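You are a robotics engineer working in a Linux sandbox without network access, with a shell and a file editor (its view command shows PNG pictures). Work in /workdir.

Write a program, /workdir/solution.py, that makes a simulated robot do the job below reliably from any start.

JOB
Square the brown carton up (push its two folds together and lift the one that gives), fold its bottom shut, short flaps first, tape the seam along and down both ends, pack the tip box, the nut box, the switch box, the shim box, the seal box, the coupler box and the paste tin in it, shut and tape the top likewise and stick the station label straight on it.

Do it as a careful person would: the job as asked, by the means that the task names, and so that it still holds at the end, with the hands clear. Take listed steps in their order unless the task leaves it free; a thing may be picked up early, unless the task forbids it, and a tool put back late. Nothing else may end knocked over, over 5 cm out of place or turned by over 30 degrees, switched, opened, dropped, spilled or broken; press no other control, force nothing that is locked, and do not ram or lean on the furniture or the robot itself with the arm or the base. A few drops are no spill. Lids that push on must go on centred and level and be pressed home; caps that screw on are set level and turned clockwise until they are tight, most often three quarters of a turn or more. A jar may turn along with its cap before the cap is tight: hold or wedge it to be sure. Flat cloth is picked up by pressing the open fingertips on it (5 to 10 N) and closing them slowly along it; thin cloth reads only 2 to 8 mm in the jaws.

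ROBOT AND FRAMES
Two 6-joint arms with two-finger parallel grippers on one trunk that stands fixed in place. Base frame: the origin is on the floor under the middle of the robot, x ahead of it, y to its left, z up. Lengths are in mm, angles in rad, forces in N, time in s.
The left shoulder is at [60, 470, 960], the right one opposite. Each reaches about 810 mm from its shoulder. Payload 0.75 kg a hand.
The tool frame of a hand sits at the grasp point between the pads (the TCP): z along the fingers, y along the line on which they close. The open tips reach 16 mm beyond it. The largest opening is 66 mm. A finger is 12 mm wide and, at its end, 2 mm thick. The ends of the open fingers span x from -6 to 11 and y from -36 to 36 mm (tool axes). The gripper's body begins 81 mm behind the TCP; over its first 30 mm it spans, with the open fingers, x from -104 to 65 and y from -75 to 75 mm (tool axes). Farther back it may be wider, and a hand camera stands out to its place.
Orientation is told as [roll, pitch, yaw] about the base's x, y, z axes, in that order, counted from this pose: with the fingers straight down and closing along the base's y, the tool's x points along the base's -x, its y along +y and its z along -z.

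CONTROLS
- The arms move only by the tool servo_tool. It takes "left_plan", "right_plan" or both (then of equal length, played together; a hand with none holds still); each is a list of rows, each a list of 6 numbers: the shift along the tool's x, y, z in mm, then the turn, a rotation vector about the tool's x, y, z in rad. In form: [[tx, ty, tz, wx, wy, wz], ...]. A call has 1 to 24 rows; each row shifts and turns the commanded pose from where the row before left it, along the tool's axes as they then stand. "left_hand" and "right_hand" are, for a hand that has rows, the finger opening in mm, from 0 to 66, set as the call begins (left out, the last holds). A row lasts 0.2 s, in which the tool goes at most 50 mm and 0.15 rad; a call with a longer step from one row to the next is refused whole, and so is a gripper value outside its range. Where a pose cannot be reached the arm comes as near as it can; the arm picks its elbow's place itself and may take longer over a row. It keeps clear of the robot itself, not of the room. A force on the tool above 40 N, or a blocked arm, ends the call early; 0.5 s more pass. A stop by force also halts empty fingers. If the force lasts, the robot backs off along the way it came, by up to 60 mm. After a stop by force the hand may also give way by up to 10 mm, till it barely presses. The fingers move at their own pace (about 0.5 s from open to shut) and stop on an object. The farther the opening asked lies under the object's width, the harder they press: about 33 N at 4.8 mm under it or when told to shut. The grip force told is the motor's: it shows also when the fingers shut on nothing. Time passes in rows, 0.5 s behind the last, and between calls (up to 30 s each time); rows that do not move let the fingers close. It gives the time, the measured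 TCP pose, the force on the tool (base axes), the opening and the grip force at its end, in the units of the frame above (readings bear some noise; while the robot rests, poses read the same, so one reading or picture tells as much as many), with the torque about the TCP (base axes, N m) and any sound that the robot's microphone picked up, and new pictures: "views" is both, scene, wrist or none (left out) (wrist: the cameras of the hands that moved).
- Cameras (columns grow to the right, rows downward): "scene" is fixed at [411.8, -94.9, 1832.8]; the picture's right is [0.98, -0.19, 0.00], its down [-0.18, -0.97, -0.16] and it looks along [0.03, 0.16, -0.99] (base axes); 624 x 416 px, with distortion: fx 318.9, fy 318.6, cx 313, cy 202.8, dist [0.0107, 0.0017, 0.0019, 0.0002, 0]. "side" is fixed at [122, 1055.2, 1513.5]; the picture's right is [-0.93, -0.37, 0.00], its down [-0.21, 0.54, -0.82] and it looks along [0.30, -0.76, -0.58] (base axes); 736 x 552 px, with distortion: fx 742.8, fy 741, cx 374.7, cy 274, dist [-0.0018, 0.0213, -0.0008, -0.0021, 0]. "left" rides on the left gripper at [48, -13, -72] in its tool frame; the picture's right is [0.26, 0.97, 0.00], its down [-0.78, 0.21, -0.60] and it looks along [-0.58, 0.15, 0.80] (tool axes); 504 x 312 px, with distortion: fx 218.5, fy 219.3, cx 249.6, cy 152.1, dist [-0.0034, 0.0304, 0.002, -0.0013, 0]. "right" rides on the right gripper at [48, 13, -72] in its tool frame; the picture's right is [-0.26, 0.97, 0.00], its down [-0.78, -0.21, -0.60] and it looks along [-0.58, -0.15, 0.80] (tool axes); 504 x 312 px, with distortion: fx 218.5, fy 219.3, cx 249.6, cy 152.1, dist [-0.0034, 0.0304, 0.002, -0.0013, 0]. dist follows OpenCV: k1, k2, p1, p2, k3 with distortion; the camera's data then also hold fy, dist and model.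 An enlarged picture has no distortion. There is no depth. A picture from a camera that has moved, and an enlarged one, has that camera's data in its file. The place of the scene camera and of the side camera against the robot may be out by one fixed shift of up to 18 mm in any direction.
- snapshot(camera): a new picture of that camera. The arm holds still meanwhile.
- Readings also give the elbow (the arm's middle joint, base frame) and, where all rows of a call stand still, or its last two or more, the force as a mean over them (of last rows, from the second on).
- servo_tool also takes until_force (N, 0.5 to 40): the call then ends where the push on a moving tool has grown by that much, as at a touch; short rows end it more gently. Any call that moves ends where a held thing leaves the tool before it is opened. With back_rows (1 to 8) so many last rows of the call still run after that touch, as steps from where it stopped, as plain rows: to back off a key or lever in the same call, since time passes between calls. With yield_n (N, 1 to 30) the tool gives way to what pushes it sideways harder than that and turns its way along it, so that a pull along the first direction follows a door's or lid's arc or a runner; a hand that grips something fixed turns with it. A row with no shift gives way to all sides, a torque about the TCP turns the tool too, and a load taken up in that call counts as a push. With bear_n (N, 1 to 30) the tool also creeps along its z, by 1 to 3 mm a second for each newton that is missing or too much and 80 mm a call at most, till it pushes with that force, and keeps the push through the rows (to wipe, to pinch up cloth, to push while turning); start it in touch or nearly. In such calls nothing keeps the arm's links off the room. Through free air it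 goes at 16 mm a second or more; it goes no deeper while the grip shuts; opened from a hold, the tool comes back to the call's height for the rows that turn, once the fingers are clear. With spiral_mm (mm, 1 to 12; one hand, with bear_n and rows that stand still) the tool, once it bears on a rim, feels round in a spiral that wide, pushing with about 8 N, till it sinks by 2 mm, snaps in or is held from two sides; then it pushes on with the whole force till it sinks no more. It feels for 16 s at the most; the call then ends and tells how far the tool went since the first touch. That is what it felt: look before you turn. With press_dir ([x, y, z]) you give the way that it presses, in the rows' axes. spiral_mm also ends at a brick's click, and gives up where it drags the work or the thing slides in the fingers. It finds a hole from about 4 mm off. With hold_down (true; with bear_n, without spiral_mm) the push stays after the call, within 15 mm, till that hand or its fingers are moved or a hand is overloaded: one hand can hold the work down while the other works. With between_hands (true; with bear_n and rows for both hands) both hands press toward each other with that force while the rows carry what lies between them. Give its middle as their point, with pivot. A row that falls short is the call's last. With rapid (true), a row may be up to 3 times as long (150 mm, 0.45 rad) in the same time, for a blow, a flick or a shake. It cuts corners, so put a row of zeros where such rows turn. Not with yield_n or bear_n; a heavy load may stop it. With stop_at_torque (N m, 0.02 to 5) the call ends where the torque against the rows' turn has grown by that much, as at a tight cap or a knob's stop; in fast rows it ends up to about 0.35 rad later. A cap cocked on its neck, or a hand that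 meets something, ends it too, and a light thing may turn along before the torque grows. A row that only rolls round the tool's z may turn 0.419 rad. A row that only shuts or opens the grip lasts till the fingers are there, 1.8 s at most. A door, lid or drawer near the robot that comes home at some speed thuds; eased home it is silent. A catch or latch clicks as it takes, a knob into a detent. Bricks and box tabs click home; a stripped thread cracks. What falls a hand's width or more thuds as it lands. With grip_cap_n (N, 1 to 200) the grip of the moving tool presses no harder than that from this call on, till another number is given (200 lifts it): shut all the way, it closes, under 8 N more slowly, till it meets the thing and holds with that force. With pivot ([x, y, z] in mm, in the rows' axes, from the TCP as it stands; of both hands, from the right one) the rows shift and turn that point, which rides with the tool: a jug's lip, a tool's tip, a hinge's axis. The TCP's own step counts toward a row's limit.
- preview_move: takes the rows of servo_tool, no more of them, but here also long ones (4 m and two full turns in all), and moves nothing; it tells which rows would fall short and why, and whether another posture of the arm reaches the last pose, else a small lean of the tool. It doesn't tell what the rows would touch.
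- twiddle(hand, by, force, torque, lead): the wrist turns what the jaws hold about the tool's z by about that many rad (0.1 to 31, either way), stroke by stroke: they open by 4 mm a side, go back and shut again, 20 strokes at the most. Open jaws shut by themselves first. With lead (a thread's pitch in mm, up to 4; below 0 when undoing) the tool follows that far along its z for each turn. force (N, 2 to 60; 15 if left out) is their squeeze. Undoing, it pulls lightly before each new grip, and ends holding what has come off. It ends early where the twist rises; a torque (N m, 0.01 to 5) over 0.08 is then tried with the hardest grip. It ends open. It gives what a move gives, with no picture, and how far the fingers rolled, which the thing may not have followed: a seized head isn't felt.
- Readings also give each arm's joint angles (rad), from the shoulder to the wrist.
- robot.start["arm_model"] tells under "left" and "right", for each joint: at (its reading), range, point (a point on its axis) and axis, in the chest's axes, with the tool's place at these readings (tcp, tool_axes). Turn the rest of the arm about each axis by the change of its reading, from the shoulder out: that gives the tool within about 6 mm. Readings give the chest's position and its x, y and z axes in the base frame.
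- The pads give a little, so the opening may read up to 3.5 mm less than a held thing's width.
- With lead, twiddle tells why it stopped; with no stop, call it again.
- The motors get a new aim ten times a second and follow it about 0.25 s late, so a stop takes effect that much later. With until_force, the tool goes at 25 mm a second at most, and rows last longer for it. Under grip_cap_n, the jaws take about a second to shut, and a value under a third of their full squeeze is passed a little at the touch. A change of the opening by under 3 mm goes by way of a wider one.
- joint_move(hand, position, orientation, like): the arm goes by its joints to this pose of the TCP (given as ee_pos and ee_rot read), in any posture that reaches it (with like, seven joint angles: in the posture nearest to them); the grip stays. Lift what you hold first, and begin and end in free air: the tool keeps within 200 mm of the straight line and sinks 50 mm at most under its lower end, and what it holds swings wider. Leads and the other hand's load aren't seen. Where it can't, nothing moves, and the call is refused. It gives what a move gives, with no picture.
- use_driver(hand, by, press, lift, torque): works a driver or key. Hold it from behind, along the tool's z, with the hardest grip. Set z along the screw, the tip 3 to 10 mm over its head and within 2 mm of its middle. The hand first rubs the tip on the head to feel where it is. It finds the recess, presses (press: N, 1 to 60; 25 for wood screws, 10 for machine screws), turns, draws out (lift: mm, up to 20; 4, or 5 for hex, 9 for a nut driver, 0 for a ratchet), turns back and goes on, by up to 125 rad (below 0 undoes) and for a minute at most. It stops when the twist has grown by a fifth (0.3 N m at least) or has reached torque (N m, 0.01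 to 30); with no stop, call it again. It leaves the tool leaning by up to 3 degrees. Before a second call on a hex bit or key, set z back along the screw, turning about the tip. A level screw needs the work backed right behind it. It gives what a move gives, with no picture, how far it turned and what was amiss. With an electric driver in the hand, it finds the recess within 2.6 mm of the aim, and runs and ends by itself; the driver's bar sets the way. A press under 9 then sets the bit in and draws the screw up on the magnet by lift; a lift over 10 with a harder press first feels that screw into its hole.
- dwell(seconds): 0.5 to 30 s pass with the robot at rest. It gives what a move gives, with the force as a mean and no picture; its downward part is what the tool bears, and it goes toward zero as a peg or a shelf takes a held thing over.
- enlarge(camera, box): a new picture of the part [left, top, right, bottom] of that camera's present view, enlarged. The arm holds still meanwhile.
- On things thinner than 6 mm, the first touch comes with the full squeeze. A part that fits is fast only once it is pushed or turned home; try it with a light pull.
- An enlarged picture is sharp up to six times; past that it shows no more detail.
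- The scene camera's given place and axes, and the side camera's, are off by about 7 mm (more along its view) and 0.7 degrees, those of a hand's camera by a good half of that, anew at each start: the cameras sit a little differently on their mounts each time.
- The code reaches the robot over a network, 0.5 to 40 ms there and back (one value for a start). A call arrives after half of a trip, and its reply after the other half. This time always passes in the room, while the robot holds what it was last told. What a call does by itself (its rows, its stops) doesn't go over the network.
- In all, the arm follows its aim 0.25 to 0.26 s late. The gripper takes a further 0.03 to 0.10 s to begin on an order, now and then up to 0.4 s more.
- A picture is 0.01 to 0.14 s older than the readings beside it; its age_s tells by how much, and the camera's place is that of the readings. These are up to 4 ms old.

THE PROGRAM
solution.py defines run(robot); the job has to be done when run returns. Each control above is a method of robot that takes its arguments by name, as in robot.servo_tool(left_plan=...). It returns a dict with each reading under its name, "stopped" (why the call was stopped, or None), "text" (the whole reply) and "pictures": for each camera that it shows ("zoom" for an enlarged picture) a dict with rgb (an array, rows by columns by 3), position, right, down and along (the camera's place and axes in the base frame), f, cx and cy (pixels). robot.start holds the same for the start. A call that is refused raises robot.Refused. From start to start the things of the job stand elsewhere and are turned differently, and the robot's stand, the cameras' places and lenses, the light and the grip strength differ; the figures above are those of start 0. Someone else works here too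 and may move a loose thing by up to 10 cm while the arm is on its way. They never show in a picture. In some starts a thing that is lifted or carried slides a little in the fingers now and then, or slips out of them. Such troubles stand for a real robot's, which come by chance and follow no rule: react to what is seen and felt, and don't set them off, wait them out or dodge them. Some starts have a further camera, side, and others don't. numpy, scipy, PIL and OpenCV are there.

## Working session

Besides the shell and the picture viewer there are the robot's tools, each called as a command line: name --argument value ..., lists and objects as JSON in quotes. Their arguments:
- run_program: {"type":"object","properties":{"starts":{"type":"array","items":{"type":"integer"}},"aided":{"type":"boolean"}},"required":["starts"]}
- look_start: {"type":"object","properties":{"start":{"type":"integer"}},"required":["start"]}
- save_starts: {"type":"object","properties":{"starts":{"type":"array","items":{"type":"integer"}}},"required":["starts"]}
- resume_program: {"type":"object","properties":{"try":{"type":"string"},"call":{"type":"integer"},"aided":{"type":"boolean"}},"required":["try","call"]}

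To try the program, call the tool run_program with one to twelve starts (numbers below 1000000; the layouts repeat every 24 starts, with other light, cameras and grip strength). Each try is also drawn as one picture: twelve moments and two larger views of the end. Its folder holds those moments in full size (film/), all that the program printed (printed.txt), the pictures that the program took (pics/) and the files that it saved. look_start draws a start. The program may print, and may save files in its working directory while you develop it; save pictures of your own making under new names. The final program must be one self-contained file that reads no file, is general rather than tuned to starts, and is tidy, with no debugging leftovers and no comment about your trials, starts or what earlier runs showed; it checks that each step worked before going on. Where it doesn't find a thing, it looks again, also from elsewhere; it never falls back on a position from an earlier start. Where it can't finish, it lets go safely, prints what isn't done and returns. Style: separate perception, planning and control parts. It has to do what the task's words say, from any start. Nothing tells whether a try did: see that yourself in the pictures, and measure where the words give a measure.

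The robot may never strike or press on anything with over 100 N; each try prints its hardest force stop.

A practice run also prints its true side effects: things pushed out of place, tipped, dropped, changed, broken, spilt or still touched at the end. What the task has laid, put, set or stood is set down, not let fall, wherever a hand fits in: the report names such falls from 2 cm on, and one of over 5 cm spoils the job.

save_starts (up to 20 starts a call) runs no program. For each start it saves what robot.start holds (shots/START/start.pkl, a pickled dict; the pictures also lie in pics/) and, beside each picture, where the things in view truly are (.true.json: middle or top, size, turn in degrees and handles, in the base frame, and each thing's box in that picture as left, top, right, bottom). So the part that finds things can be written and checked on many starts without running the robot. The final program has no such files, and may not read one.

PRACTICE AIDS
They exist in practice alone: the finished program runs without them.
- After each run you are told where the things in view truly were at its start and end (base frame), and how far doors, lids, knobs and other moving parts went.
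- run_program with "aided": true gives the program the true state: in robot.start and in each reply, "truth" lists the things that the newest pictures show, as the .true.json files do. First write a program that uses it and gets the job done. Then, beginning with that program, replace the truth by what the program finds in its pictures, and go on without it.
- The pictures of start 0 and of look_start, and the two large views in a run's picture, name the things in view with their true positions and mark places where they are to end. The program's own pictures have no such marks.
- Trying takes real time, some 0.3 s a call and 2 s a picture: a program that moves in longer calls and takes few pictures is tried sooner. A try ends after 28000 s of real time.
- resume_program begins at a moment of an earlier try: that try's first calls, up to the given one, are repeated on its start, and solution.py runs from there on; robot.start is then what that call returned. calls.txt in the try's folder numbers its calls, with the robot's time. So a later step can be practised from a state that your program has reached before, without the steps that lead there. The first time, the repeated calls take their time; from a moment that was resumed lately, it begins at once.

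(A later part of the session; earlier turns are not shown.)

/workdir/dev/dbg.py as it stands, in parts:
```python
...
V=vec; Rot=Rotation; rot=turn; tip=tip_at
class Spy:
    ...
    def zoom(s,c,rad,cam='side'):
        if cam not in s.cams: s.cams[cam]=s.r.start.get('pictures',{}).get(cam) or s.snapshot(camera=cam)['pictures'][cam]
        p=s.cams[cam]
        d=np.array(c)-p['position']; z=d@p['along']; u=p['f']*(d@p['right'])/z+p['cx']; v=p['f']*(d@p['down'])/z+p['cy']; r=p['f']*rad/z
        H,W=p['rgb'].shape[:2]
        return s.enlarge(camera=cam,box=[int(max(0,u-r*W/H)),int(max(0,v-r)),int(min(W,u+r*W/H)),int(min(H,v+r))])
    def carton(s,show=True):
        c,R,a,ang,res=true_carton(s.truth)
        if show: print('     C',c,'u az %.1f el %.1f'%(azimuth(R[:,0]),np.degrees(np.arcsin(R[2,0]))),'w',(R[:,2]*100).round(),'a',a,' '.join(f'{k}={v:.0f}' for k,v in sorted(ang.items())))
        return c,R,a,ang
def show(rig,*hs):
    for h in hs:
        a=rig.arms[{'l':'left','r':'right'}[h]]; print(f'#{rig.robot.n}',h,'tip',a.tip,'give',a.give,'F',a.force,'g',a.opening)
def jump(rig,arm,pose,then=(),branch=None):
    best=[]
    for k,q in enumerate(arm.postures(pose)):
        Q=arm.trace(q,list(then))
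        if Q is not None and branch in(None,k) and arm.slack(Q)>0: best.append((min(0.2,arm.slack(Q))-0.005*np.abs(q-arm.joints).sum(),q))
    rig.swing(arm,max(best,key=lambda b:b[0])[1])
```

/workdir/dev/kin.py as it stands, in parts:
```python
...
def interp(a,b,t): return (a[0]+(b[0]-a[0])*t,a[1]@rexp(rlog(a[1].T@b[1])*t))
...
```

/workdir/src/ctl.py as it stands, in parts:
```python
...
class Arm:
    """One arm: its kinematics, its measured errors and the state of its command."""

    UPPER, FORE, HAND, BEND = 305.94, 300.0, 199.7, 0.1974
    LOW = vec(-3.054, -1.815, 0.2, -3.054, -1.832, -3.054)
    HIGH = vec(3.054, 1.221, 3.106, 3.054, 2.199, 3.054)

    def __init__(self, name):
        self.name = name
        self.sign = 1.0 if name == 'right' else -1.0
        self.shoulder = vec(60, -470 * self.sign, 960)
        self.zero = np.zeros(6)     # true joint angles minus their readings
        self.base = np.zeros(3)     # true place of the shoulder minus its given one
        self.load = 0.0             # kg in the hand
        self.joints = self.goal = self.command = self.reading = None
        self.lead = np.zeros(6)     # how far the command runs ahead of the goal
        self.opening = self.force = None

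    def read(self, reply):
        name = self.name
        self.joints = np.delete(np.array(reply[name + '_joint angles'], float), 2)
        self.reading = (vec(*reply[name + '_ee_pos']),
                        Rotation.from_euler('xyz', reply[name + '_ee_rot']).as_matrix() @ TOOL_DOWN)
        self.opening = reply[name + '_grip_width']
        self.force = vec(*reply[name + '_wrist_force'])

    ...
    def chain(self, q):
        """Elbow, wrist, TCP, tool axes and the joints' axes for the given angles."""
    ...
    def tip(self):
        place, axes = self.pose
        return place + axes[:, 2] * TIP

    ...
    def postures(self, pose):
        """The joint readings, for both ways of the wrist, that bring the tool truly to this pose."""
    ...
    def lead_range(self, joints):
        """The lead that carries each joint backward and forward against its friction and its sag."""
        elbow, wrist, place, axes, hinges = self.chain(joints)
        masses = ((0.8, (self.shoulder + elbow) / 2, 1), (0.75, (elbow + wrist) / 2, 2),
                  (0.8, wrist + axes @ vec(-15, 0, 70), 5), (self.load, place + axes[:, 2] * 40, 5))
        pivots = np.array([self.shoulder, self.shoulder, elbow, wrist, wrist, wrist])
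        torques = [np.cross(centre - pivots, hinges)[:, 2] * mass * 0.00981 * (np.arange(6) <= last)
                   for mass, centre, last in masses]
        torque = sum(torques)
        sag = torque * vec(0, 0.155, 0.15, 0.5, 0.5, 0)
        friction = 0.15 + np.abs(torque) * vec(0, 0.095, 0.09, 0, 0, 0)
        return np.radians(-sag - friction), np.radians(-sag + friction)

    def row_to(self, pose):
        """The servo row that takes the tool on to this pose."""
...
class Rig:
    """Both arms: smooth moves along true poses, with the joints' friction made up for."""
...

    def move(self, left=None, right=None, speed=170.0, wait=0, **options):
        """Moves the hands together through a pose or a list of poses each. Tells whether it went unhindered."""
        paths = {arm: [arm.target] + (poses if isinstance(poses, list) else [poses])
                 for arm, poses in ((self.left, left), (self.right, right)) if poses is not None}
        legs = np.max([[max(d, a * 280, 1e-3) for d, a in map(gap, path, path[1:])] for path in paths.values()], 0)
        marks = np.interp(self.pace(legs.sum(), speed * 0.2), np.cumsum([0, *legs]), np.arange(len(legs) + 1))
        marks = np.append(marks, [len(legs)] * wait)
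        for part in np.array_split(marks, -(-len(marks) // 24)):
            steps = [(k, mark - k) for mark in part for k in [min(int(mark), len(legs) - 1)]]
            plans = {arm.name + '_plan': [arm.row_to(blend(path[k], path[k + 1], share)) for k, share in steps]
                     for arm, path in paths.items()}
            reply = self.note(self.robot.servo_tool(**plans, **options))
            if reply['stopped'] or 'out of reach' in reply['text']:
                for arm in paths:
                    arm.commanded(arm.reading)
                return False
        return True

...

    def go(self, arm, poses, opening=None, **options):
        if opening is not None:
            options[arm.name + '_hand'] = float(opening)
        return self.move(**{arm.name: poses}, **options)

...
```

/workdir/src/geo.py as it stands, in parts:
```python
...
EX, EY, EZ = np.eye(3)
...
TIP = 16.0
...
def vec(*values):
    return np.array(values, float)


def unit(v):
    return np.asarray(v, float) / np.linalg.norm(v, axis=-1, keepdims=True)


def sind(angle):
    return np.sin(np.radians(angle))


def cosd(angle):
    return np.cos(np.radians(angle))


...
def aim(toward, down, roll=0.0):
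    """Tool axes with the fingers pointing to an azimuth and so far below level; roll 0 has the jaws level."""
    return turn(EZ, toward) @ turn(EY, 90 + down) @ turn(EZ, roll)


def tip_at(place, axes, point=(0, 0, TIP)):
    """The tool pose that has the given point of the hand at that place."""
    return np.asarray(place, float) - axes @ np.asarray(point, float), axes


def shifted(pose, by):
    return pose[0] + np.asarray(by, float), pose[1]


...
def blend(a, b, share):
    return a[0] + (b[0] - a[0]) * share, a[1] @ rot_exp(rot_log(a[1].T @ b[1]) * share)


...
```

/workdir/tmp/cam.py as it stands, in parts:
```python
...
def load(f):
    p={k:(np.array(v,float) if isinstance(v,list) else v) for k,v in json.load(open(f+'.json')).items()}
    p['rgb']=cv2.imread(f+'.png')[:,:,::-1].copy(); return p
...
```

run_program --starts '[13]' --aided true

```text
start 13: the program ran to its end; ended at 20 s after 14 calls; force stops 0; side effects: spares is still touched; spares right is still touched; spares left is still touched; picture: runs/024_start13/film.png
truly, at the start (base frame, mm): brown carton middle [413.0, 105.0, 742.0], turned -90.0 degrees; tip box middle [298.0, 305.0, 756.0], turned -87.0 degrees; brown carton inside top [368.0, 105.0, 828.0], turned -90.0 degrees; nut box middle [298.0, 410.0, 758.0], turned -94.0 degrees; switch box middle [378.0, 305.0, 754.0], turned -92.0 degrees; shim box middle [378.0, 410.0, 751.0], turned -85.0 degrees; seal box middle [458.0, 305.0, 755.0], turned -88.0 degrees; coupler box middle [458.0, 410.0, 755.0], turned -93.0 degrees; paste tin middle [538.0, 330.0, 757.0], turned -90.0 degrees; station label middle [403.0, -445.0, 815.0], turned -90.0 degrees; brown carton back bottom flap middle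 [319.0, -65.0, 752.0], turned to 0.0 degrees (shut 90.0, open 0.0); brown carton front bottom flap middle [319.0, 105.0, 742.0], turned to 0.0 degrees (shut 90.0, open 0.0); brown carton left bottom flap middle [323.0, 140.0, 749.0], turned to 0.0 degrees (shut 90.0, open 0.0); brown carton back wall middle [413.0, -65.0, 752.0], turned to 178.0 degrees (shut 90.0, open 0.0); brown carton left wall middle [413.0, 140.0, 749.0], turned to 2.0 degrees (shut 90.0, open 0.0); brown carton back top flap middle [507.0, -65.0, 752.0], turned to 0.0 degrees (shut 90.0, open 0.0)
truly, at the end (base frame, mm): brown carton middle [411.0, 104.0, 743.0], turned -90.0 degrees; tip box middle [298.0, 305.0, 756.0], turned -87.0 degrees; brown carton inside top [367.0, 105.0, 830.0], turned -90.0 degrees; nut box middle [298.0, 410.0, 758.0], turned -94.0 degrees; switch box middle [378.0, 305.0, 754.0], turned -92.0 degrees; shim box middle [378.0, 410.0, 751.0], turned -85.0 degrees; seal box middle [458.0, 305.0, 755.0], turned -88.0 degrees; coupler box middle [458.0, 410.0, 755.0], turned -93.0 degrees; paste tin middle [538.0, 330.0, 757.0], turned -90.0 degrees; station label middle [403.0, -445.0, 815.0], turned -90.0 degrees; brown carton right wall middle [409.0, -100.0, 758.0], turned to 9.5 degrees (shut 90.0, open 0.0); brown carton left wall middle [411.0, 141.0, 760.0], turned to 9.5 degrees (shut 90.0, open 0.0); red tape gun middle [431.0, -288.0, 769.0], turned 5.0 degrees; brown carton right bottom flap middle [319.0, -99.0, 758.0], turned to -0.0 degrees (shut 90.0, open 0.0); brown carton back wall middle [410.0, -63.0, 775.0], turned to 170.5 degrees (shut 90.0, open 0.0); brown carton left bottom flap middle [321.0, 142.0, 761.0], turned to 0.0 degrees (shut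 90.0, open 0.0)
truly, parts that move: brown carton back bottom flap turns from 90 (shut) to 0 (open) degrees: 0 at the start, 0 to 0 on the way, 0 at the end; brown carton front bottom flap turns from 90 (shut) to 0 (open) degrees: 0 at the start, 0 to 0 on the way, 0 at the end; brown carton left bottom flap turns from 90 (shut) to 0 (open) degrees: 0 at the start, 0 to 0 on the way, 0 at the end; brown carton back wall turns from 90 (shut) to 0 (open) degrees: 178 at the start, 170.5 to 178 on the way, 170.5 at the end; brown carton left wall turns from 90 (shut) to 0 (open) degrees: 2 at the start, 2 to 9.5 on the way, 9.5 at the end; brown carton back top flap turns from 90 (shut) to 0 (open) degrees: 0 at the start, 0 to 0 on the way, 0 at the end; brown carton left top flap turns from 90 (shut) to 0 (open) degrees: 0 at the start, 0 to 0 on the way, 0 at the end; brown carton front top flap turns from 90 (shut) to 0 (open) degrees: 0 at the start, 0 to 0 on the way, 0 at the end
 745.6] give [ 0.3 -1.2 -0.4] F [-0.6  0.5  3.5] g 0.0
#5 l tip [416.9 235.1 741.9] give [7.7 8.1 0.9] F [-3.1  6.7  8.1] g 0.0
#5 r tip [ 391.8 -186.6  744.5] give [ 1.8 -6.4 -2.4] F [-6.1 -8.1  2.2] g 0.0
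     C [412.5  20.5 747.2] u az 89.2 el -0.0 w [100.  -1.  -0.] a 2.0 bb=0 lb=0 lt=0
#6 l tip [417.1 234.6 741.9] give [ 9.8 12.   0.9] F [-1.   8.5  7.3] g 0.0
#6 r tip [ 391.9 -185.6  768.4] give [  4.3 -10.4  -2.6] F [-0.1 -4.7 -5.9] g 0.0
     C [412.9  20.5 759.2] u az 89.2 el -3.3 w [100.  -1.  -0.] a 2.0 bb=0 lb=0 lt=0
#7 l tip [417.7 234.5 741.8] give [12.4 16.5  0.8] F [0.8 9.1 9.2] g 0.0
#7 r tip [ 393.4 -186.1  767.2] give [  8.4 -15.9  -3.7] F [ -7.2 -11.8   1.7] g 0.0
     C [413.7  20.3 759.2] u az 89.3 el -3.4 w [100.  -1.  -0.] a 2.0 bb=0 lb=0 lt=0
#8 l tip [417.4 234.2 741.6] give [14.1 20.7  0.6] F [-4.8 14.1 13.6] g 0.0
#8 r tip [ 394.3 -185.7  766.2] give [ 11.8 -20.4  -4.7] F [ -6.5 -15.6   3. ] g 0.0
     C [414.   19.8 758.3] u az 89.3 el -3.2 w [100.  -1.  -1.] a 2.0 bb=0 lb=0 lt=0
#9 l tip [417.3 233.7 741.5] give [16.  24.6  0.6] F [-3.3 15.5 16.3] g 0.0
#9 r tip [ 395.3 -186.1  764.9] give [ 15.3 -25.7  -6. ] F [ -8.4 -18.3   2.6] g 0.0
     C [414.5  19.7 757.6] u az 89.4 el -2.9 w [100.  -1.  -1.] a 2.0 bb=0 lb=0 lt=0
#10 l tip [417.9 233.3 741.4] give [18.5 28.7  0.5] F [-1.8 17.9 15.5] g 0.0
#10 r tip [ 395.6 -186.8  764.3] give [ 18.1 -31.3  -6.6] F [ -6.  -19.7   3.2] g 0.0
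     C [415.1  19.7 757.6] u az 89.4 el -2.9 w [100.  -1.  -1.] a 2.0 bb=0 lb=0 lt=0
#11 l tip [418.5 233.5 741.2] give [21.  33.4  0.3] F [-3.5 21.5 17.5] g 0.0
#11 r tip [ 396.4 -185.1  764.8] give [ 21.3 -34.6  -6. ] F [ -7.4 -22.    2. ] g 0.0
     C [415.6  20.1 757.4] u az 89.4 el -0.1 w [100.  -1.  -0.] a 9.2 bb=0 lb=0 lt=0
#12 l tip [419.1 233.8 741.2] give [23.6 38.1  0.2] F [-3.9 23.2 19.2] g 0.0
#12 r tip [ 395.3 -185.2  764.2] give [ 22.8 -39.6  -6.7] F [ -6.3 -24.6   4.2] g 0.0
     C [415.7  19.9 757.5] u az 89.3 el -0.1 w [100.  -1.  -0.] a 9.2 bb=0 lb=0 lt=0
#13 l tip [418.8 233.4 742.6] give [17.3 24.3  1.6] F [ 9.1 10.1 -0.8] g 0.0
#13 r tip [ 392.4 -185.   765.3] give [ 12.5 -24.6  -5.6] F [ 6.8 -7.7 -4.9] g 0.0
     C [413.6  20.3 757.7] u az 89.0 el 0.2 w [100.  -2.   0.] a 9.4 bb=0 lb=0 lt=0
#14 l tip [413.9 233.7 742.7] give [ 6.7 11.2  1.7] F [ 2.   2.9 -3.8] g 0.0
#14 r tip [ 390.3 -185.   767.1] give [ 3.  -9.8 -3.8] F [ 7.8  0.5 -6. ] g 0.0
     C [410.3  20.7 759. ] u az 89.5 el -0.1 w [100.  -1.  -1.] a 9.5 bb=0 lb=0 lt=0
```

```bash
cd /workdir; R=$(ls -dt runs/* | head -1); python3 -c "
import numpy as np
np.set_printoptions(precision=2,suppress=True,linewidth=200)
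D=np.load('$R/D.npy')
for h in (0,1):
  E=D[h::2]
  for j in range(6):
    A=np.c_[E[:,6+j],np.ones(len(E))]; y=E[:,j]-E[:,12+j]; k=np.linalg.lstsq(A,y,rcond=None)[0]; print(h,j,k,(A@k-y).std().round(3),np.ptp(E[:,6+j]).round(2))
"
```

```text
0 0 [ 0.73 -0.36] 0.269 7.98
0 1 [0.2  0.82] 0.25 6.34
0 2 [0.19 0.35] 0.174 3.36
0 3 [ 0.44 -0.22] 0.102 1.58
0 4 [0.25 0.06] 0.178 2.94
0 5 [-0.32 -0.12] 0.172 0.25
1 0 [ 0.87 -0.03] 0.372 6.89
1 1 [0.28 0.61] 0.558 4.21
1 2 [0.17 0.18] 0.236 8.26
1 3 [ 0.61 -0.4 ] 0.156 2.46
1 4 [0.1  0.47] 0.303 4.14
1 5 [-0.21 -0.18] 0.396 0.22
```

```bash
cd /workdir; R=$(ls -dt runs/* | head -1); cat src/geo.py src/ctl.py > tmp/lib.py; cd tmp; python3 -c "
from lib import *
np.set_printoptions(precision=2,suppress=True,linewidth=200)
D=np.load('../$R/D.npy')
for h,(n,P,F) in enumerate((('left',tip_at([413,236,741],aim(90,111)),vec(0,1,0)),('right',tip_at([395,-190,770],aim(90,76)),vec(0,-1,0)))):
  E=D[h::2]; print(np.c_[E[:,:6]-E[:,12:],E[:,6:12]])
  a=Arm(n)
  for q in a.postures(P):
    el,wr,p,R,h=a.chain(q); piv=np.array([a.shoulder,a.shoulder,el,wr,wr,wr]); print(q,(np.cross(p+R[:,2]*16-piv,F*20)*h).sum(1)/1000)
"
```

```text
[[-0.01  0.56  0.34 -0.09 -0.15 -0.09  0.61 -0.59  0.98 -0.02  0.94 -0.02]
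 [-0.01  0.22  0.35 -0.46  0.26  0.32  0.4  -0.75  1.39 -0.15  1.06 -0.05]
 [-1.54  0.2   0.38 -0.38  0.08 -0.19 -1.59 -2.07  0.86 -0.43  0.73 -0.01]
 [-2.16  0.19  0.42 -0.46  0.15 -0.05 -2.78 -1.95  0.55 -0.53  0.28  0.07]
 [-2.83  0.16  0.48 -0.58  0.16 -0.27 -3.39 -2.95 -0.37 -0.56 -0.04  0.05]
 [-3.44  0.13  0.55 -0.76  0.33 -0.05 -3.86 -3.38  1.74 -0.96  0.97  0.03]
 [-4.05  0.09  0.63 -0.55  0.44 -0.13 -4.75 -4.59  0.91 -0.94  0.7   0.1 ]
 [-4.66  0.05  0.73 -0.63  0.37 -0.28 -5.91 -4.29  0.97 -1.21  0.4   0.07]
 [-5.33 -0.01  0.85 -0.87  0.36 -0.21 -6.83 -4.47  1.89 -1.51  0.69  0.08]
 [-6.05 -0.06  0.98 -0.92  0.39 -0.27 -7.37 -4.98  1.98 -1.6   0.73  0.09]
 [-3.64  1.32  0.12 -0.85 -0.49 -0.35 -5.53 -0.3  -1.39 -1.16 -1.88 -0.15]
 [-1.57  1.3   0.2  -0.3  -0.15  0.02 -1.56  1.36  0.43 -0.42 -0.64  0.01]]
[0.42 0.55 1.96 0.64 0.58 1.45] [-7.06  1.78  3.59 -2.18 -0.47  0.  ]
[ 0.42  0.55  1.96 -2.5  -0.58 -1.69] [-7.06  1.78  3.59 -2.18  0.47  0.  ]
[[ 0.12  0.42 -0.27 -0.41  0.52  0.43  0.   -1.31 -1.17  0.08 -0.16 -0.03]
 [ 0.01  0.36 -0.15 -0.54  0.63  0.49  0.42 -1.27 -0.49  0.12  0.24 -0.05]
 [-0.75  0.44  0.84 -0.92  0.07  0.44 -1.02  0.81  3.41 -0.57  1.46 -0.  ]
 [-1.41  1.81  1.18 -0.61 -0.12 -0.12 -1.6   2.9   2.39 -0.66  0.29  0.03]
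 [-2.3   0.52  1.04 -0.73  0.46 -0.46 -1.96  1.35  4.64 -0.98  1.98 -0.  ]
 [-2.95  0.66  0.98 -1.07  0.56 -0.45 -3.45  1.09  5.   -1.33  2.13  0.03]
 [-3.71  0.79  0.99 -1.34  0.71 -0.34 -3.8   1.86  6.4  -1.59  2.74 -0.01]
 [-4.47  0.75  1.19 -1.49  0.85 -0.57 -4.95  1.46  5.86 -1.84  2.46  0.  ]
 [-5.    0.69  1.13 -1.75  1.03 -0.52 -5.31  2.37  7.09 -2.09  2.89 -0.04]
 [-5.58  0.57  1.48 -1.94  1.1  -0.64 -6.48  1.52  6.84 -2.34  2.88 -0.03]
 [-3.13  2.2   0.33 -1.58  0.7  -0.27 -4.32  1.87  0.64 -1.58 -0.67 -0.19]
 [-1.11  2.15  0.07 -0.57  0.57 -0.11 -2.01  1.58 -1.17 -0.49 -1.24  0.01]]
[ 0.6   0.5   1.87  0.33  0.66 -1.23] [-6.7   2.14  4.78 -2.41  1.41 -0.  ]
[ 0.6   0.5   1.87 -2.81 -0.66  1.91] [-6.7   2.14  4.78 -2.41 -1.41 -0.  ]
```

```bash
cd /workdir
ls runs/021_start12/pics runs/022_start13/pics; python3 - <<'EOF'
import cv2,glob,numpy as np
fs=sorted(glob.glob('/workdir/runs/021_start12/pics/*zoom.png'))
ims=[cv2.imread(f) for f in fs]; print([i.shape for i in ims])
ims=[(255*(i/255.)**0.5).astype(np.uint8) for i in ims]
h=min(i.shape[0] for i in ims); w=min(i.shape[1] for i in ims)
cv2.imwrite('/workdir/tmp/a.png',cv2.resize(np.hstack([i[:h,:w] for i in ims[1:3]]),None,fx=1.5,fy=1.5,interpolation=cv2.INTER_CUBIC))
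EOF
```

```text
runs/021_start12/pics:
000_left.json
000_left.png
000_right.json
000_right.png
000_scene.json
000_scene.png
000_side.json
000_side.png
005_zoom.json
005_zoom.png
008_zoom.json
008_zoom.png
012_zoom.json
012_zoom.png
015_zoom.json
015_zoom.png

runs/022_start13/pics:
000_left.json
000_left.png
000_right.json
000_right.png
000_scene.json
000_scene.png
000_side.json
000_side.png
006_right.json
006_right.png
006_scene.json
006_scene.png
007_zoom.json
007_zoom.png
008_zoom.json
008_zoom.png
015_zoom.json
015_zoom.png
[(414, 624, 3), (414, 624, 3), (414, 624, 3), (414, 624, 3)]
```

View /workdir/tmp/a.png

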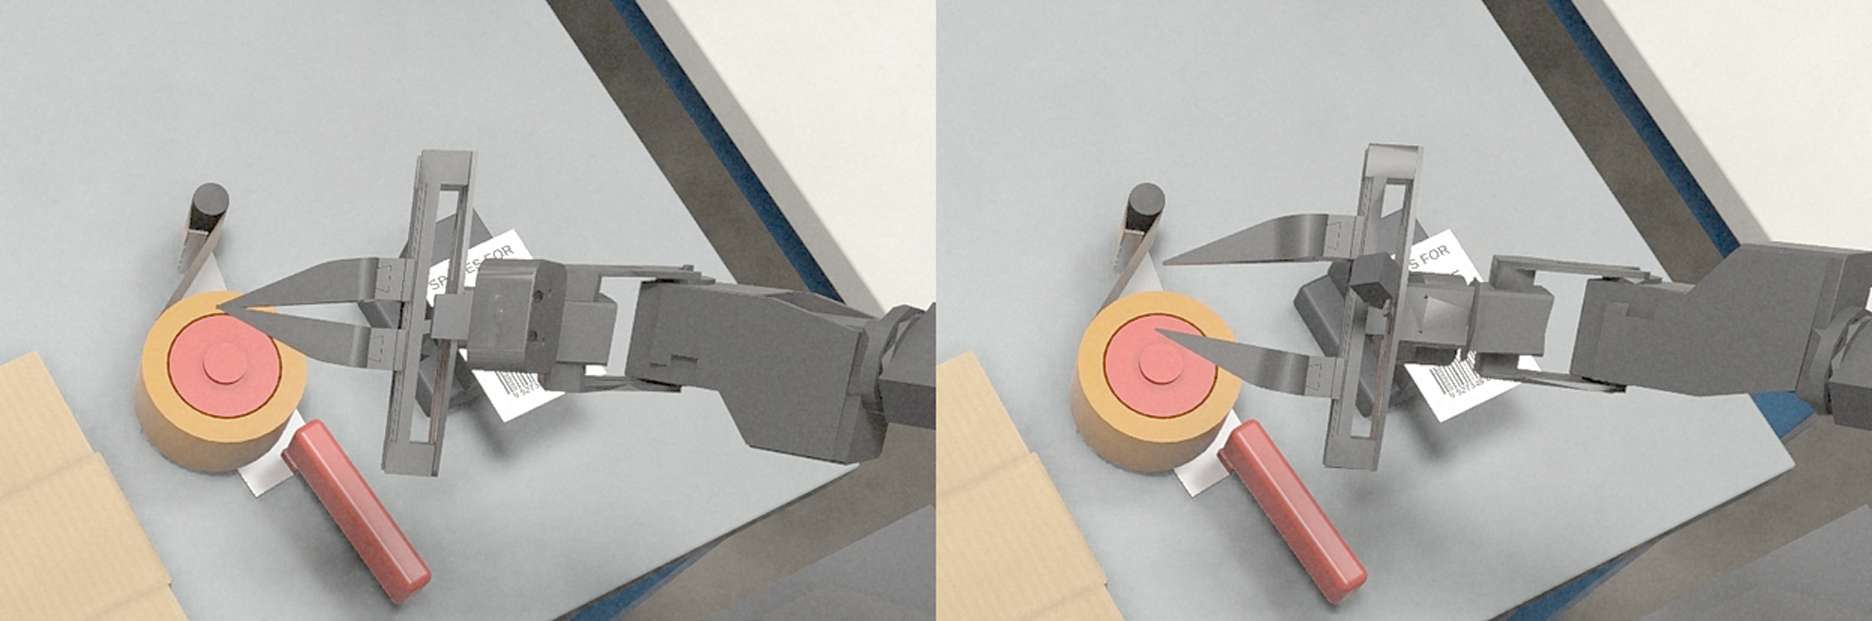

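```bash
cd /workdir; python3 - <<'EOF'
import cv2,glob,numpy as np
a=cv2.imread('/workdir/runs/021_start12/pics/015_zoom.png'); b=cv2.imread('/workdir/runs/022_start13/pics/008_zoom.png')
a=cv2.resize(a,None,fx=1.5,fy=1.5,interpolation=cv2.INTER_CUBIC); b=cv2.resize(b,(int(b.shape[1]*a.shape[0]/b.shape[0]),a.shape[0]))
cv2.imwrite('/workdir/tmp/a.png',(255*(a/255.)**0.5).astype(np.uint8))
EOF
```

```text
(no output)
```

View /workdir/tmp/a.png

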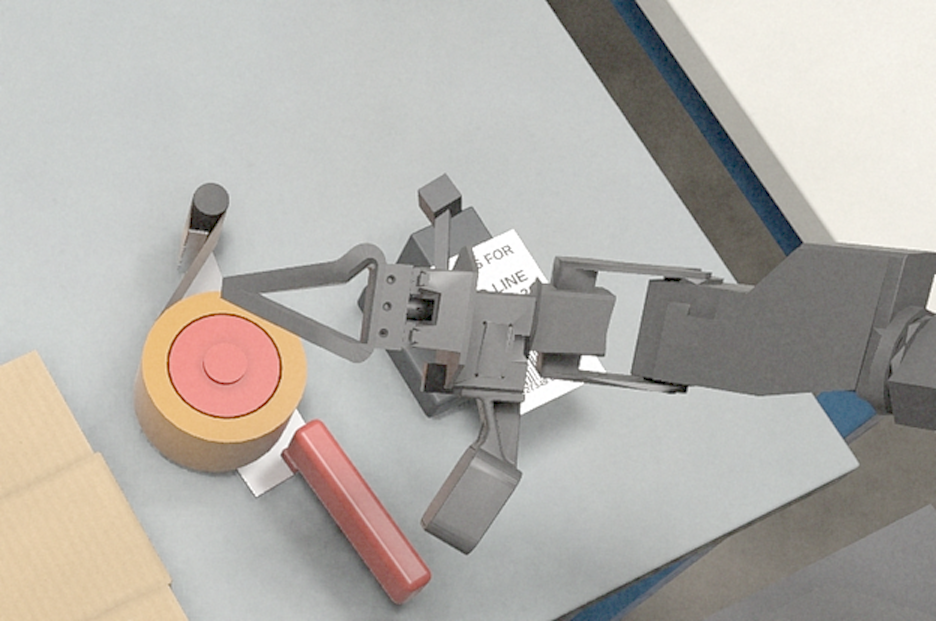

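```bash
cd /workdir; python3 - <<'EOF'
import re
s=open('src/ctl.py').read()
s=s.replace("""    HIGH = vec(3.054, 1.221, 3.106, 3.054, 2.199, 3.054)
""","""    HIGH = vec(3.054, 1.221, 3.106, 3.054, 2.199, 3.054)
    SOFTNESS = vec(0.8, 0.155, 0.15, 0.5, 0.5, 0.5)     # degrees for each N m
""")
s=s.replace("""        self.joints = self.goal = self.command""","""        self.push = np.zeros(3)     # the force that the hand is to exert
        self.contact = EZ * TIP     # and where, in the tool's axes
        self.joints = self.goal = self.command""")
s=s.replace("""        torque = sum(torques)
        sag = torque * vec(0, 0.155, 0.15, 0.5, 0.5, 0)
""","""        torque = sum(torques) - (np.cross(place + axes @ self.contact - pivots, self.push) * hinges).sum(1) / 1000
        sag = torque * self.SOFTNESS
""")
s=s.replace("speed=170.0, wait=0, **options):","speed=170.0, wait=0, push=None, **options):")
s=s.replace("""        marks = np.interp(self.pace""","""        forces = {arm: (arm.push, np.asarray((push or {}).get(arm.name, arm.push), float)) for arm in paths}
        legs[0] = max(legs[0], *(2 * np.linalg.norm(new - old) for old, new in forces.values()))
        marks = np.interp(self.pace""")
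s=s.replace("""            steps = [(k, mark - k) for mark in part for k in [min(int(mark), len(legs) - 1)]]
            plans = {arm.name + '_plan': [arm.row_to(blend(path[k], path[k + 1], share)) for k, share in steps]
                     for arm, path in paths.items()}
""","""            plans = {arm.name + '_plan': [] for arm in paths}
            for mark, (arm, path) in itertools.product(part, paths.items()):
                leg, (old, new) = min(int(mark), len(legs) - 1), forces[arm]
                arm.push = old + (new - old) * min(mark, 1)
                plans[arm.name + '_plan'].append(arm.row_to(blend(path[leg], path[leg + 1], mark - leg)))
""")
s=s.replace("""    def go(self, arm, poses, opening=None, **options):
""","""    def go(self, arm, poses, opening=None, push=None, **options):
        if push is not None:
            options['push'] = {arm.name: push}
""")
open('src/ctl.py','w').write(s)
EOF
cat > dev/e18.py <<'EOF'
def wallpt(H,a,s,deep=0):
    return H+V(0,-cosd(a),sind(a))*(170-s)+V(0,-sind(a),-cosd(a))*(3.5-deep)
def prong(p,down,w=50):
    R=aim(90,down,ROLL); lo=min((R@V(0,k*w/2,16) for k in (1,-1)),key=lambda v:v[2]); return (p-lo,R)
def fork(H,a,back=0,w=50):
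    down=np.interp(a,[0,15,30,60,90,140],[75,75,58,40,45,62])
    s=min(np.interp(a,[0,30,60,70],[0,0,22,60]),(w*cosd(down)-3.5*cosd(a)-3.5)/max(sind(a),0.1))
    P=prong(wallpt(H,a,s,np.interp(a,[10,40],[3.5,0])),down); return shifted(P,-P[1][:,2]*back)
ROLL=90
def run(robot):
    s=Spy(robot); r=Rig(s); L,Rr=r.left,r.right
    RL=aim(90,115); H=V(390,-15,743.5)
    jump(r,L,tip([418,236,830],RL)); jump(r,Rr,prong(V(390,-195,880),75),[fork(H,a) for a in range(0,141,10)])
    r.move(left=tip([418,236,760],RL),right=prong(V(390,-195,840),75),left_hand=0,right_hand=50)
    r.move(left=tip([418,236,741],RL),right=prong(V(390,-195,737),75),speed=60); show(r,'l','r'); z0=Rr.tip[2]
    r.move(right=prong(V(390,-195,z0+8.5),75),speed=40); show(r,'r')
    r.move(right=prong(V(390,-181,z0+8.5),75),speed=40); show(r,'r'); s.carton()
    H=H+V(0,4,z0-740); d=unit(V(28,410,0))
    sq=lambda f: dict(left=-d*f,right=d*f)
    r.move(left=L.target,right=Rr.target,push=sq(4),speed=40); show(r,'l','r'); s.carton()
    r.move(right=fork(H,10),speed=50); show(r,'r'); s.carton()
    for f in (6,8,10,13,16,20):
        r.move(left=L.target,right=Rr.target,push=sq(f),speed=40); show(r,'l','r'); a=s.carton()[2]
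        if a>5: break
    s.zoom([413,0,800],200)
    if a<5: return
    r.move(left=L.target,right=[fork(H,20),fork(H,30)],push=sq(2),speed=60); show(r,'l','r'); s.carton()
    S=[(40,0),(50,-10),(60,-20),(70,-30),(75,-35)]
    r.move(right=[fork(H+V(0,d,0),a) for a,d in S],left=[tip([415,235+d,745],RL) for a,d in S],push=sq(1.5),speed=60); show(r,'l','r')
    s.zoom([413,0,800],200); c,R,a,_=s.carton()
    H=H+V(0,-35,0)
    r.move(right=fork(H,80),push=dict(right=V(0,1,-3))); show(r,'r'); s.carton()
    r.move(left=[tip([413,H[1]+265,780],RL),tip([413,350,900],RL)],push=dict(left=V(0,0,0))); s.carton()
    for amax in (120,135,145):
        a=s.carton(False)[2]
        if a<50 or a>95: return
        if amax>125: r.move(right=[fork(H,a,back=25),fork(H,a)])
        r.go(Rr,[fork(H,b) for b in np.linspace(a,amax,8)],push=V(0,0,-3),speed=70); show(r,'r'); s.zoom([413,0,800],200); s.carton()
        r.move(right=[fork(H,b) for b in np.linspace(amax,90,6)],speed=70); s.carton()
        r.go(Rr,[fork(H,90),fork(H,90,back=80)],push=V(0,0,0),speed=50); s.carton()
    s.zoom([413,0,800],200)
EOF
./mx e18.py
```

```text
(no output)
```

run_program --starts '[13]' --aided true

```text
start 13: the program ran to its end; ended at 18 s after 15 calls; force stops 0; side effects: spares left is still touched; picture: runs/025_start13/film.png
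truly, at the start (base frame, mm): brown carton middle [413.0, 105.0, 742.0], turned -90.0 degrees; tip box middle [298.0, 305.0, 756.0], turned -87.0 degrees; brown carton inside top [368.0, 105.0, 828.0], turned -90.0 degrees; nut box middle [298.0, 410.0, 758.0], turned -94.0 degrees; switch box middle [378.0, 305.0, 754.0], turned -92.0 degrees; shim box middle [378.0, 410.0, 751.0], turned -85.0 degrees; seal box middle [458.0, 305.0, 755.0], turned -88.0 degrees; coupler box middle [458.0, 410.0, 755.0], turned -93.0 degrees; paste tin middle [538.0, 330.0, 757.0], turned -90.0 degrees; station label middle [403.0, -445.0, 815.0], turned -90.0 degrees; brown carton back bottom flap middle [319.0, -65.0, 752.0], turned to 0.0 degrees (shut 90.0, open 0.0); brown carton front bottom flap middle [319.0, 105.0, 742.0], turned to 0.0 degrees (shut 90.0, open 0.0); brown carton left bottom flap middle [323.0, 140.0, 749.0], turned to 0.0 degrees (shut 90.0, open 0.0); brown carton back wall middle [413.0, -65.0, 752.0], turned to 178.0 degrees (shut 90.0, open 0.0); brown carton left wall middle [413.0, 140.0, 749.0], turned to 2.0 degrees (shut 90.0, open 0.0); brown carton back top flap middle [507.0, -65.0, 752.0], turned to 0.0 degrees (shut 90.0, open 0.0)
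truly, at the end (base frame, mm): brown carton middle [404.0, 70.0, 742.0], turned -85.0 degrees; tip box middle [298.0, 305.0, 756.0], turned -87.0 degrees; brown carton inside top [359.0, 66.0, 828.0], turned -85.0 degrees; nut box middle [298.0, 410.0, 758.0], turned -94.0 degrees; switch box middle [378.0, 305.0, 754.0], turned -92.0 degrees; shim box middle [378.0, 410.0, 751.0], turned -85.0 degrees; seal box middle [458.0, 305.0, 755.0], turned -88.0 degrees; coupler box middle [458.0, 410.0, 755.0], turned -93.0 degrees; paste tin middle [538.0, 330.0, 757.0], turned -90.0 degrees; station label middle [403.0, -445.0, 815.0], turned -90.0 degrees; brown carton back bottom flap middle [325.0, -107.0, 752.0], turned to 0.0 degrees (shut 90.0, open 0.0); brown carton back wall middle [418.0, -99.0, 752.0], turned to 178.0 degrees (shut 90.0, open 0.0); brown carton left wall middle [401.0, 105.0, 749.0], turned to 2.0 degrees (shut 90.0, open 0.0); brown carton left bottom flap middle [311.0, 98.0, 749.0], turned to 0.0 degrees (shut 90.0, open 0.0); brown carton left top flap middle [491.0, 113.0, 749.0], turned to 0.0 degrees (shut 90.0, open 0.0); brown carton back top flap middle [512.0, -91.0, 752.0], turned to 0.0 degrees (shut 90.0, open 0.0)
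truly, parts that move: brown carton back bottom flap turns from 90 (shut) to 0 (open) degrees: 0 at the start, 0 to 0 on the way, 0 at the end; brown carton front bottom flap turns from 90 (shut) to 0 (open) degrees: 0 at the start, 0 to 0 on the way, 0 at the end; brown carton left bottom flap turns from 90 (shut) to 0 (open) degrees: 0 at the start, 0 to 0 on the way, 0 at the end; brown carton back wall turns from 90 (shut) to 0 (open) degrees: 178 at the start, 178 to 178 on the way, 178 at the end; brown carton left wall turns from 90 (shut) to 0 (open) degrees: 2 at the start, 2 to 2 on the way, 2 at the end; brown carton back top flap turns from 90 (shut) to 0 (open) degrees: 0 at the start, 0 to 0 on the way, 0 at the end; brown carton left top flap turns from 90 (shut) to 0 (open) degrees: 0 at the start, 0 to 0 on the way, 0 at the end; brown carton front top flap turns from 90 (shut) to 0 (open) degrees: 0 at the start, 0 to 0 on the way, 0 at the end
#4 l tip [418.3 235.7 742.1] give [ 0.3 -0.3  1.1] F [-5.7  3.7  7.6] g 0.0
#4 r tip [ 391.  -173.1  747. ] give [ 1.1 -2.2  3.5] F [-10.7  -8.2  17.6] g 50.5
#5 r tip [ 390.3 -172.1  760.4] give [ 0.4 -1.3 -1.5] F [ 1.1  0.4 -5.1] g 50.0
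#6 r tip [ 390.  -156.5  761.2] give [-0.   0.4 -0.7] F [-5.5 -4.7  1.8] g 50.0
     C [412.8  19.9 747.2] u az 89.9 el -0.1 w [100.  -0.   0.] a 2.0 bb=0 lb=0 lt=0
#7 l tip [415.8 230.4 742. ] give [-2.1 -5.5  1. ] F [-3.2  2.   3.7] g 0.0
#7 r tip [ 386.8 -152.8  760.9] give [-3.2  4.1 -1. ] F [-5.6 -5.3  1.7] g 50.0
     C [412.7  15.1 747.1] u az 90.2 el -0.0 w [100.   0.  -0.] a 2.0 bb=0 lb=0 lt=0
#8 r tip [ 386.9 -145.9  788.1] give [-3.1  8.2  1.6] F [-0.1 -0.4 -5.8] g 50.0
     C [412.6  15.  747.1] u az 90.1 el -0.1 w [100.   0.  -0.] a 2.0 bb=0 lb=0 lt=0
#9 l tip [414.7 227.3 742.2] give [-3.1 -8.7  1.2] F [-3.4  1.9  5.1] g 0.0
#9 r tip [ 385.9 -144.4  789. ] give [-4.1  9.7  2.5] F [ 0.   0.7 -6.3] g 50.0
     C [412.7  11.9 747.1] u az 90.4 el -0.0 w [100.   1.   0.] a 2.0 bb=0 bt=0 lb=0 lt=0
#10 l tip [412.8 222.1 742.4] give [ -5.1 -13.8   1.4] F [-2.4  1.7  4.2] g 0.0
#10 r tip [ 383.6 -141.6  789.3] give [-6.3 12.5  2.7] F [ 0.5 -0.1 -4.9] g 50.0
     C [412.7   7.2 747.2] u az 90.6 el -0.1 w [100.   1.   0.] a 2.0 bb=0 bt=0 lb=0 lt=0
#11 l tip [412.6 222.1 742.5] give [ -5.3 -13.8   1.4] F [-1.8  3.8  4.3] g 0.0
#11 r tip [ 380.3 -137.9  790.2] give [-9.7 16.2  3.6] F [ 2.5  1.4 -4.9] g 50.0
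     C [412.7   7.2 747.2] u az 90.6 el -0.1 w [100.   1.   0.] a 2.0 bb=0 bt=0 lb=0 lt=0
#12 l tip [412.8 222.1 742.4] give [ -5.1 -13.8   1.4] F [-0.5  7.1  7.1] g 0.0
#12 r tip [ 377.6 -133.1  790.8] give [-12.4  20.9   4.3] F [ 0.2  0.2 -2.7] g 50.0
     C [412.7   7.2 747.2] u az 90.6 el -0.1 w [100.   1.   0.] a 2.0 bb=0 bt=0 lb=0 lt=0
#13 l tip [401.5 207.  742.6] give [-16.  -28.9   1.5] F [-3.3  2.4  3.4] g 0.0
#13 r tip [ 372.6 -127.9  790.9] give [-17.4  26.1   4.3] F [ 1.2  0.3 -4.4] g 50.0
     C [411.4  -7.4 747.1] u az 93.4 el -0.1 w [100.   6.   0.] a 2.0 bb=0 bt=0 lb=0 lt=0
#14 l tip [394.6 199.2 742.4] give [-22.7 -36.7   1.3] F [-5.4  1.8  2.9] g 0.0
#14 r tip [ 368.2 -122.3  791.6] give [-21.7  31.6   5. ] F [ 0.6  0.4 -4.3] g 50.0
     C [411.2 -14.5 747.1] u az 94.9 el -0.0 w [100.   8.   0.] a 2.0 bb=0 bt=0 lb=0 lt=0
```

```bash
cd /workdir; ./sh
```

```text
23:24
runs/025_start13
```

View /workdir/tmp/a.png

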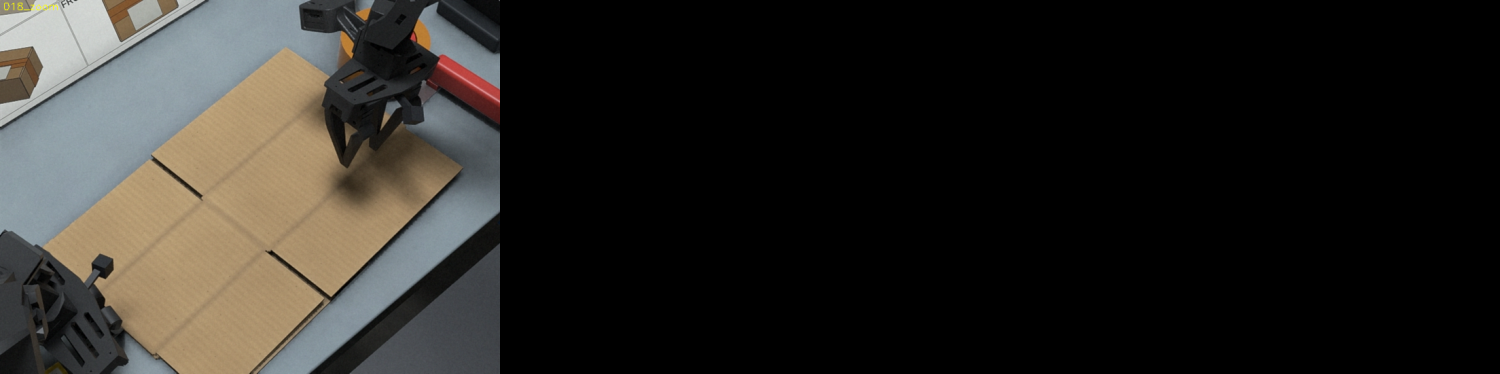

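```bash
cd /workdir; sed -i 's/z0=Rr.tip\[2\]/z0=737+Rr.give[2]/; s/w=50/w=62/g; s/right_hand=50/right_hand=62/' dev/e18.py; ./mx e18.py
```

```text
(no output)
```

run_program --starts '[13]' --aided true

```text
start 13: the program ran to its end; ended at 18 s after 15 calls; force stops 0; side effects: spares right is still touched; spares left is still touched; picture: runs/026_start13/film.png
truly, at the start (base frame, mm): brown carton middle [413.0, 105.0, 742.0], turned -90.0 degrees; tip box middle [298.0, 305.0, 756.0], turned -87.0 degrees; brown carton inside top [368.0, 105.0, 828.0], turned -90.0 degrees; nut box middle [298.0, 410.0, 758.0], turned -94.0 degrees; switch box middle [378.0, 305.0, 754.0], turned -92.0 degrees; shim box middle [378.0, 410.0, 751.0], turned -85.0 degrees; seal box middle [458.0, 305.0, 755.0], turned -88.0 degrees; coupler box middle [458.0, 410.0, 755.0], turned -93.0 degrees; paste tin middle [538.0, 330.0, 757.0], turned -90.0 degrees; station label middle [403.0, -445.0, 815.0], turned -90.0 degrees; brown carton back bottom flap middle [319.0, -65.0, 752.0], turned to 0.0 degrees (shut 90.0, open 0.0); brown carton front bottom flap middle [319.0, 105.0, 742.0], turned to 0.0 degrees (shut 90.0, open 0.0); brown carton left bottom flap middle [323.0, 140.0, 749.0], turned to 0.0 degrees (shut 90.0, open 0.0); brown carton back wall middle [413.0, -65.0, 752.0], turned to 178.0 degrees (shut 90.0, open 0.0); brown carton left wall middle [413.0, 140.0, 749.0], turned to 2.0 degrees (shut 90.0, open 0.0); brown carton back top flap middle [507.0, -65.0, 752.0], turned to 0.0 degrees (shut 90.0, open 0.0)
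truly, at the end (base frame, mm): brown carton middle [415.0, 105.0, 749.0], turned -90.0 degrees; tip box middle [298.0, 305.0, 756.0], turned -87.0 degrees; brown carton inside top [370.0, 110.0, 836.0], turned -90.0 degrees; nut box middle [298.0, 410.0, 758.0], turned -94.0 degrees; switch box middle [378.0, 305.0, 754.0], turned -92.0 degrees; shim box middle [378.0, 410.0, 751.0], turned -85.0 degrees; seal box middle [458.0, 305.0, 755.0], turned -88.0 degrees; coupler box middle [458.0, 410.0, 755.0], turned -93.0 degrees; paste tin middle [538.0, 330.0, 757.0], turned -90.0 degrees; station label middle [403.0, -445.0, 815.0], turned -90.0 degrees; brown carton back wall middle [415.0, -64.0, 770.0], turned to 178.0 degrees (shut 90.0, open 0.0); brown carton left wall middle [415.0, 140.0, 754.0], turned to 2.0 degrees (shut 90.0, open 0.0); brown carton back bottom flap middle [321.0, -64.0, 770.0], turned to 0.0 degrees (shut 90.0, open 0.0); brown carton left top flap middle [505.0, 141.0, 754.0], turned to 0.0 degrees (shut 90.0, open 0.0); brown carton left bottom flap middle [325.0, 140.0, 754.0], turned to 0.0 degrees (shut 90.0, open 0.0); red tape gun middle [431.0, -288.0, 769.0], turned 5.0 degrees
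truly, parts that move: brown carton back bottom flap turns from 90 (shut) to 0 (open) degrees: 0 at the start, 0 to 0 on the way, 0 at the end; brown carton front bottom flap turns from 90 (shut) to 0 (open) degrees: 0 at the start, 0 to 0 on the way, 0 at the end; brown carton left bottom flap turns from 90 (shut) to 0 (open) degrees: 0 at the start, 0 to 0 on the way, 0 at the end; brown carton back wall turns from 90 (shut) to 0 (open) degrees: 178 at the start, 178 to 178 on the way, 178 at the end; brown carton left wall turns from 90 (shut) to 0 (open) degrees: 2 at the start, 2 to 2 on the way, 2 at the end; brown carton back top flap turns from 90 (shut) to 0 (open) degrees: 0 at the start, 0 to 0 on the way, 0 at the end; brown carton left top flap turns from 90 (shut) to 0 (open) degrees: 0 at the start, 0 to 0 on the way, 0 at the end; brown carton front top flap turns from 90 (shut) to 0 (open) degrees: 0 at the start, 0 to 0 on the way, 0 at the end
#4 l tip [419.7 234.3 743.9] give [ 1.7 -1.6  2.9] F [-6.   3.4  9.6] g 0.0
#4 r tip [ 389.8 -166.3  748.5] give [-0.1 -1.2  3.5] F [-10.2  -8.9  16.5] g 62.1
#5 r tip [ 388.8 -166.4  754.3] give [-1.1 -1.3 -2.7] F [ 3.2  3.2 -6.3] g 61.9
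#6 r tip [ 389.9 -154.8  754.5] give [-0.1 -3.6 -2.5] F [-6.6 -7.3  2.9] g 62.3
     C [413.1  19.3 747.2] u az 89.7 el -0.1 w [100.  -1.   0.] a 2.0 bb=0 lb=0 lt=0
#7 l tip [419.6 233.9 743.8] give [ 1.5 -2.   2.7] F [-2.   5.8 10.6] g 0.0
#7 r tip [ 390.1 -154.4  754.3] give [ 0.2 -3.2 -2.8] F [-7.9 -9.7  4.8] g 62.7
     C [413.2  19.3 746.8] u az 89.6 el -0.3 w [100.  -1.  -0.] a 2.0 bb=0 lb=0 lt=0
#8 r tip [ 392.1 -153.   779.1] give [ 2.2 -4.4 -2.4] F [-0.3 -5.5 -6.5] g 62.9
     C [414.3  20.3 759.2] u az 90.0 el -3.4 w [100.  -0.  -0.] a 2.0 bb=0 lb=0 lt=0
#9 l tip [420.5 234.2 744.2] give [ 2.4 -1.7  3.2] F [-4.4  8.5 10. ] g 0.0
#9 r tip [ 392.5 -152.9  779.3] give [ 2.6 -4.4 -2.2] F [-0.4 -6.3 -5.6] g 63.1
     C [414.6  20.3 759.2] u az 90.0 el -3.4 w [100.   0.  -0.] a 2.0 bb=0 lb=0 lt=0
#10 l tip [420.5 234.2 744.2] give [ 2.4 -1.7  3.2] F [-1.1  9.4  9.9] g 0.0
#10 r tip [ 392.7 -152.3  780.5] give [ 2.7 -3.7 -1. ] F [ 1.7 -7.8 -3.9] g 63.3
     C [414.8  20.2 759.8] u az 90.0 el -3.7 w [100.  -0.  -0.] a 2.0 bb=0 lb=0 lt=0
#11 l tip [420.9 234.3 744.2] give [ 2.8 -1.6  3.2] F [-1.4  9.9 10.7] g 0.0
#11 r tip [ 392.4 -152.2  780.4] give [ 2.3 -3.5 -1.1] F [-1.  -9.9 -4.4] g 63.3
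     C [414.8  20.2 759.8] u az 90.0 el -3.7 w [100.  -0.  -0.] a 2.0 bb=0 lb=0 lt=0
#12 l tip [420.9 234.3 744.2] give [ 2.8 -1.6  3.2] F [-1.  14.4 12.5] g 0.0
#12 r tip [ 392.9 -150.9  780.6] give [ 2.8 -2.3 -1. ] F [ 6.1 -8.6 -3.3] g 64.2
     C [415.5  20.5 759.7] u az 90.2 el -3.6 w [100.   0.  -0.] a 2.0 bb=0 lb=0 lt=0
#13 l tip [420.3 234.7 743.4] give [ 2.2 -1.2  2.3] F [ 0.8 15.2 10.7] g 0.0
#13 r tip [ 392.9 -150.9  780.6] give [ 2.8 -2.3 -1. ] F [  2.1 -12.2  -4.1] g 64.0
     C [415.2  20.5 759.8] u az 90.1 el -3.7 w [100.   0.   0.] a 2.0 bb=0 lb=0 lt=0
#14 l tip [420.3 234.7 743.4] give [ 2.2 -1.2  2.3] F [ 0.5 19.5 11.3] g 0.0
#14 r tip [ 392.5 -151.1  780.5] give [ 2.4 -2.5 -1. ] F [  3.4 -14.   -3.7] g 64.4
     C [415.1  20.5 759.8] u az 90.1 el -3.7 w [100.   0.   0.] a 2.0 bb=0 lb=0 lt=0
```

```bash
cd /workdir; ./sh
```

```text
23:26
runs/026_start13
```

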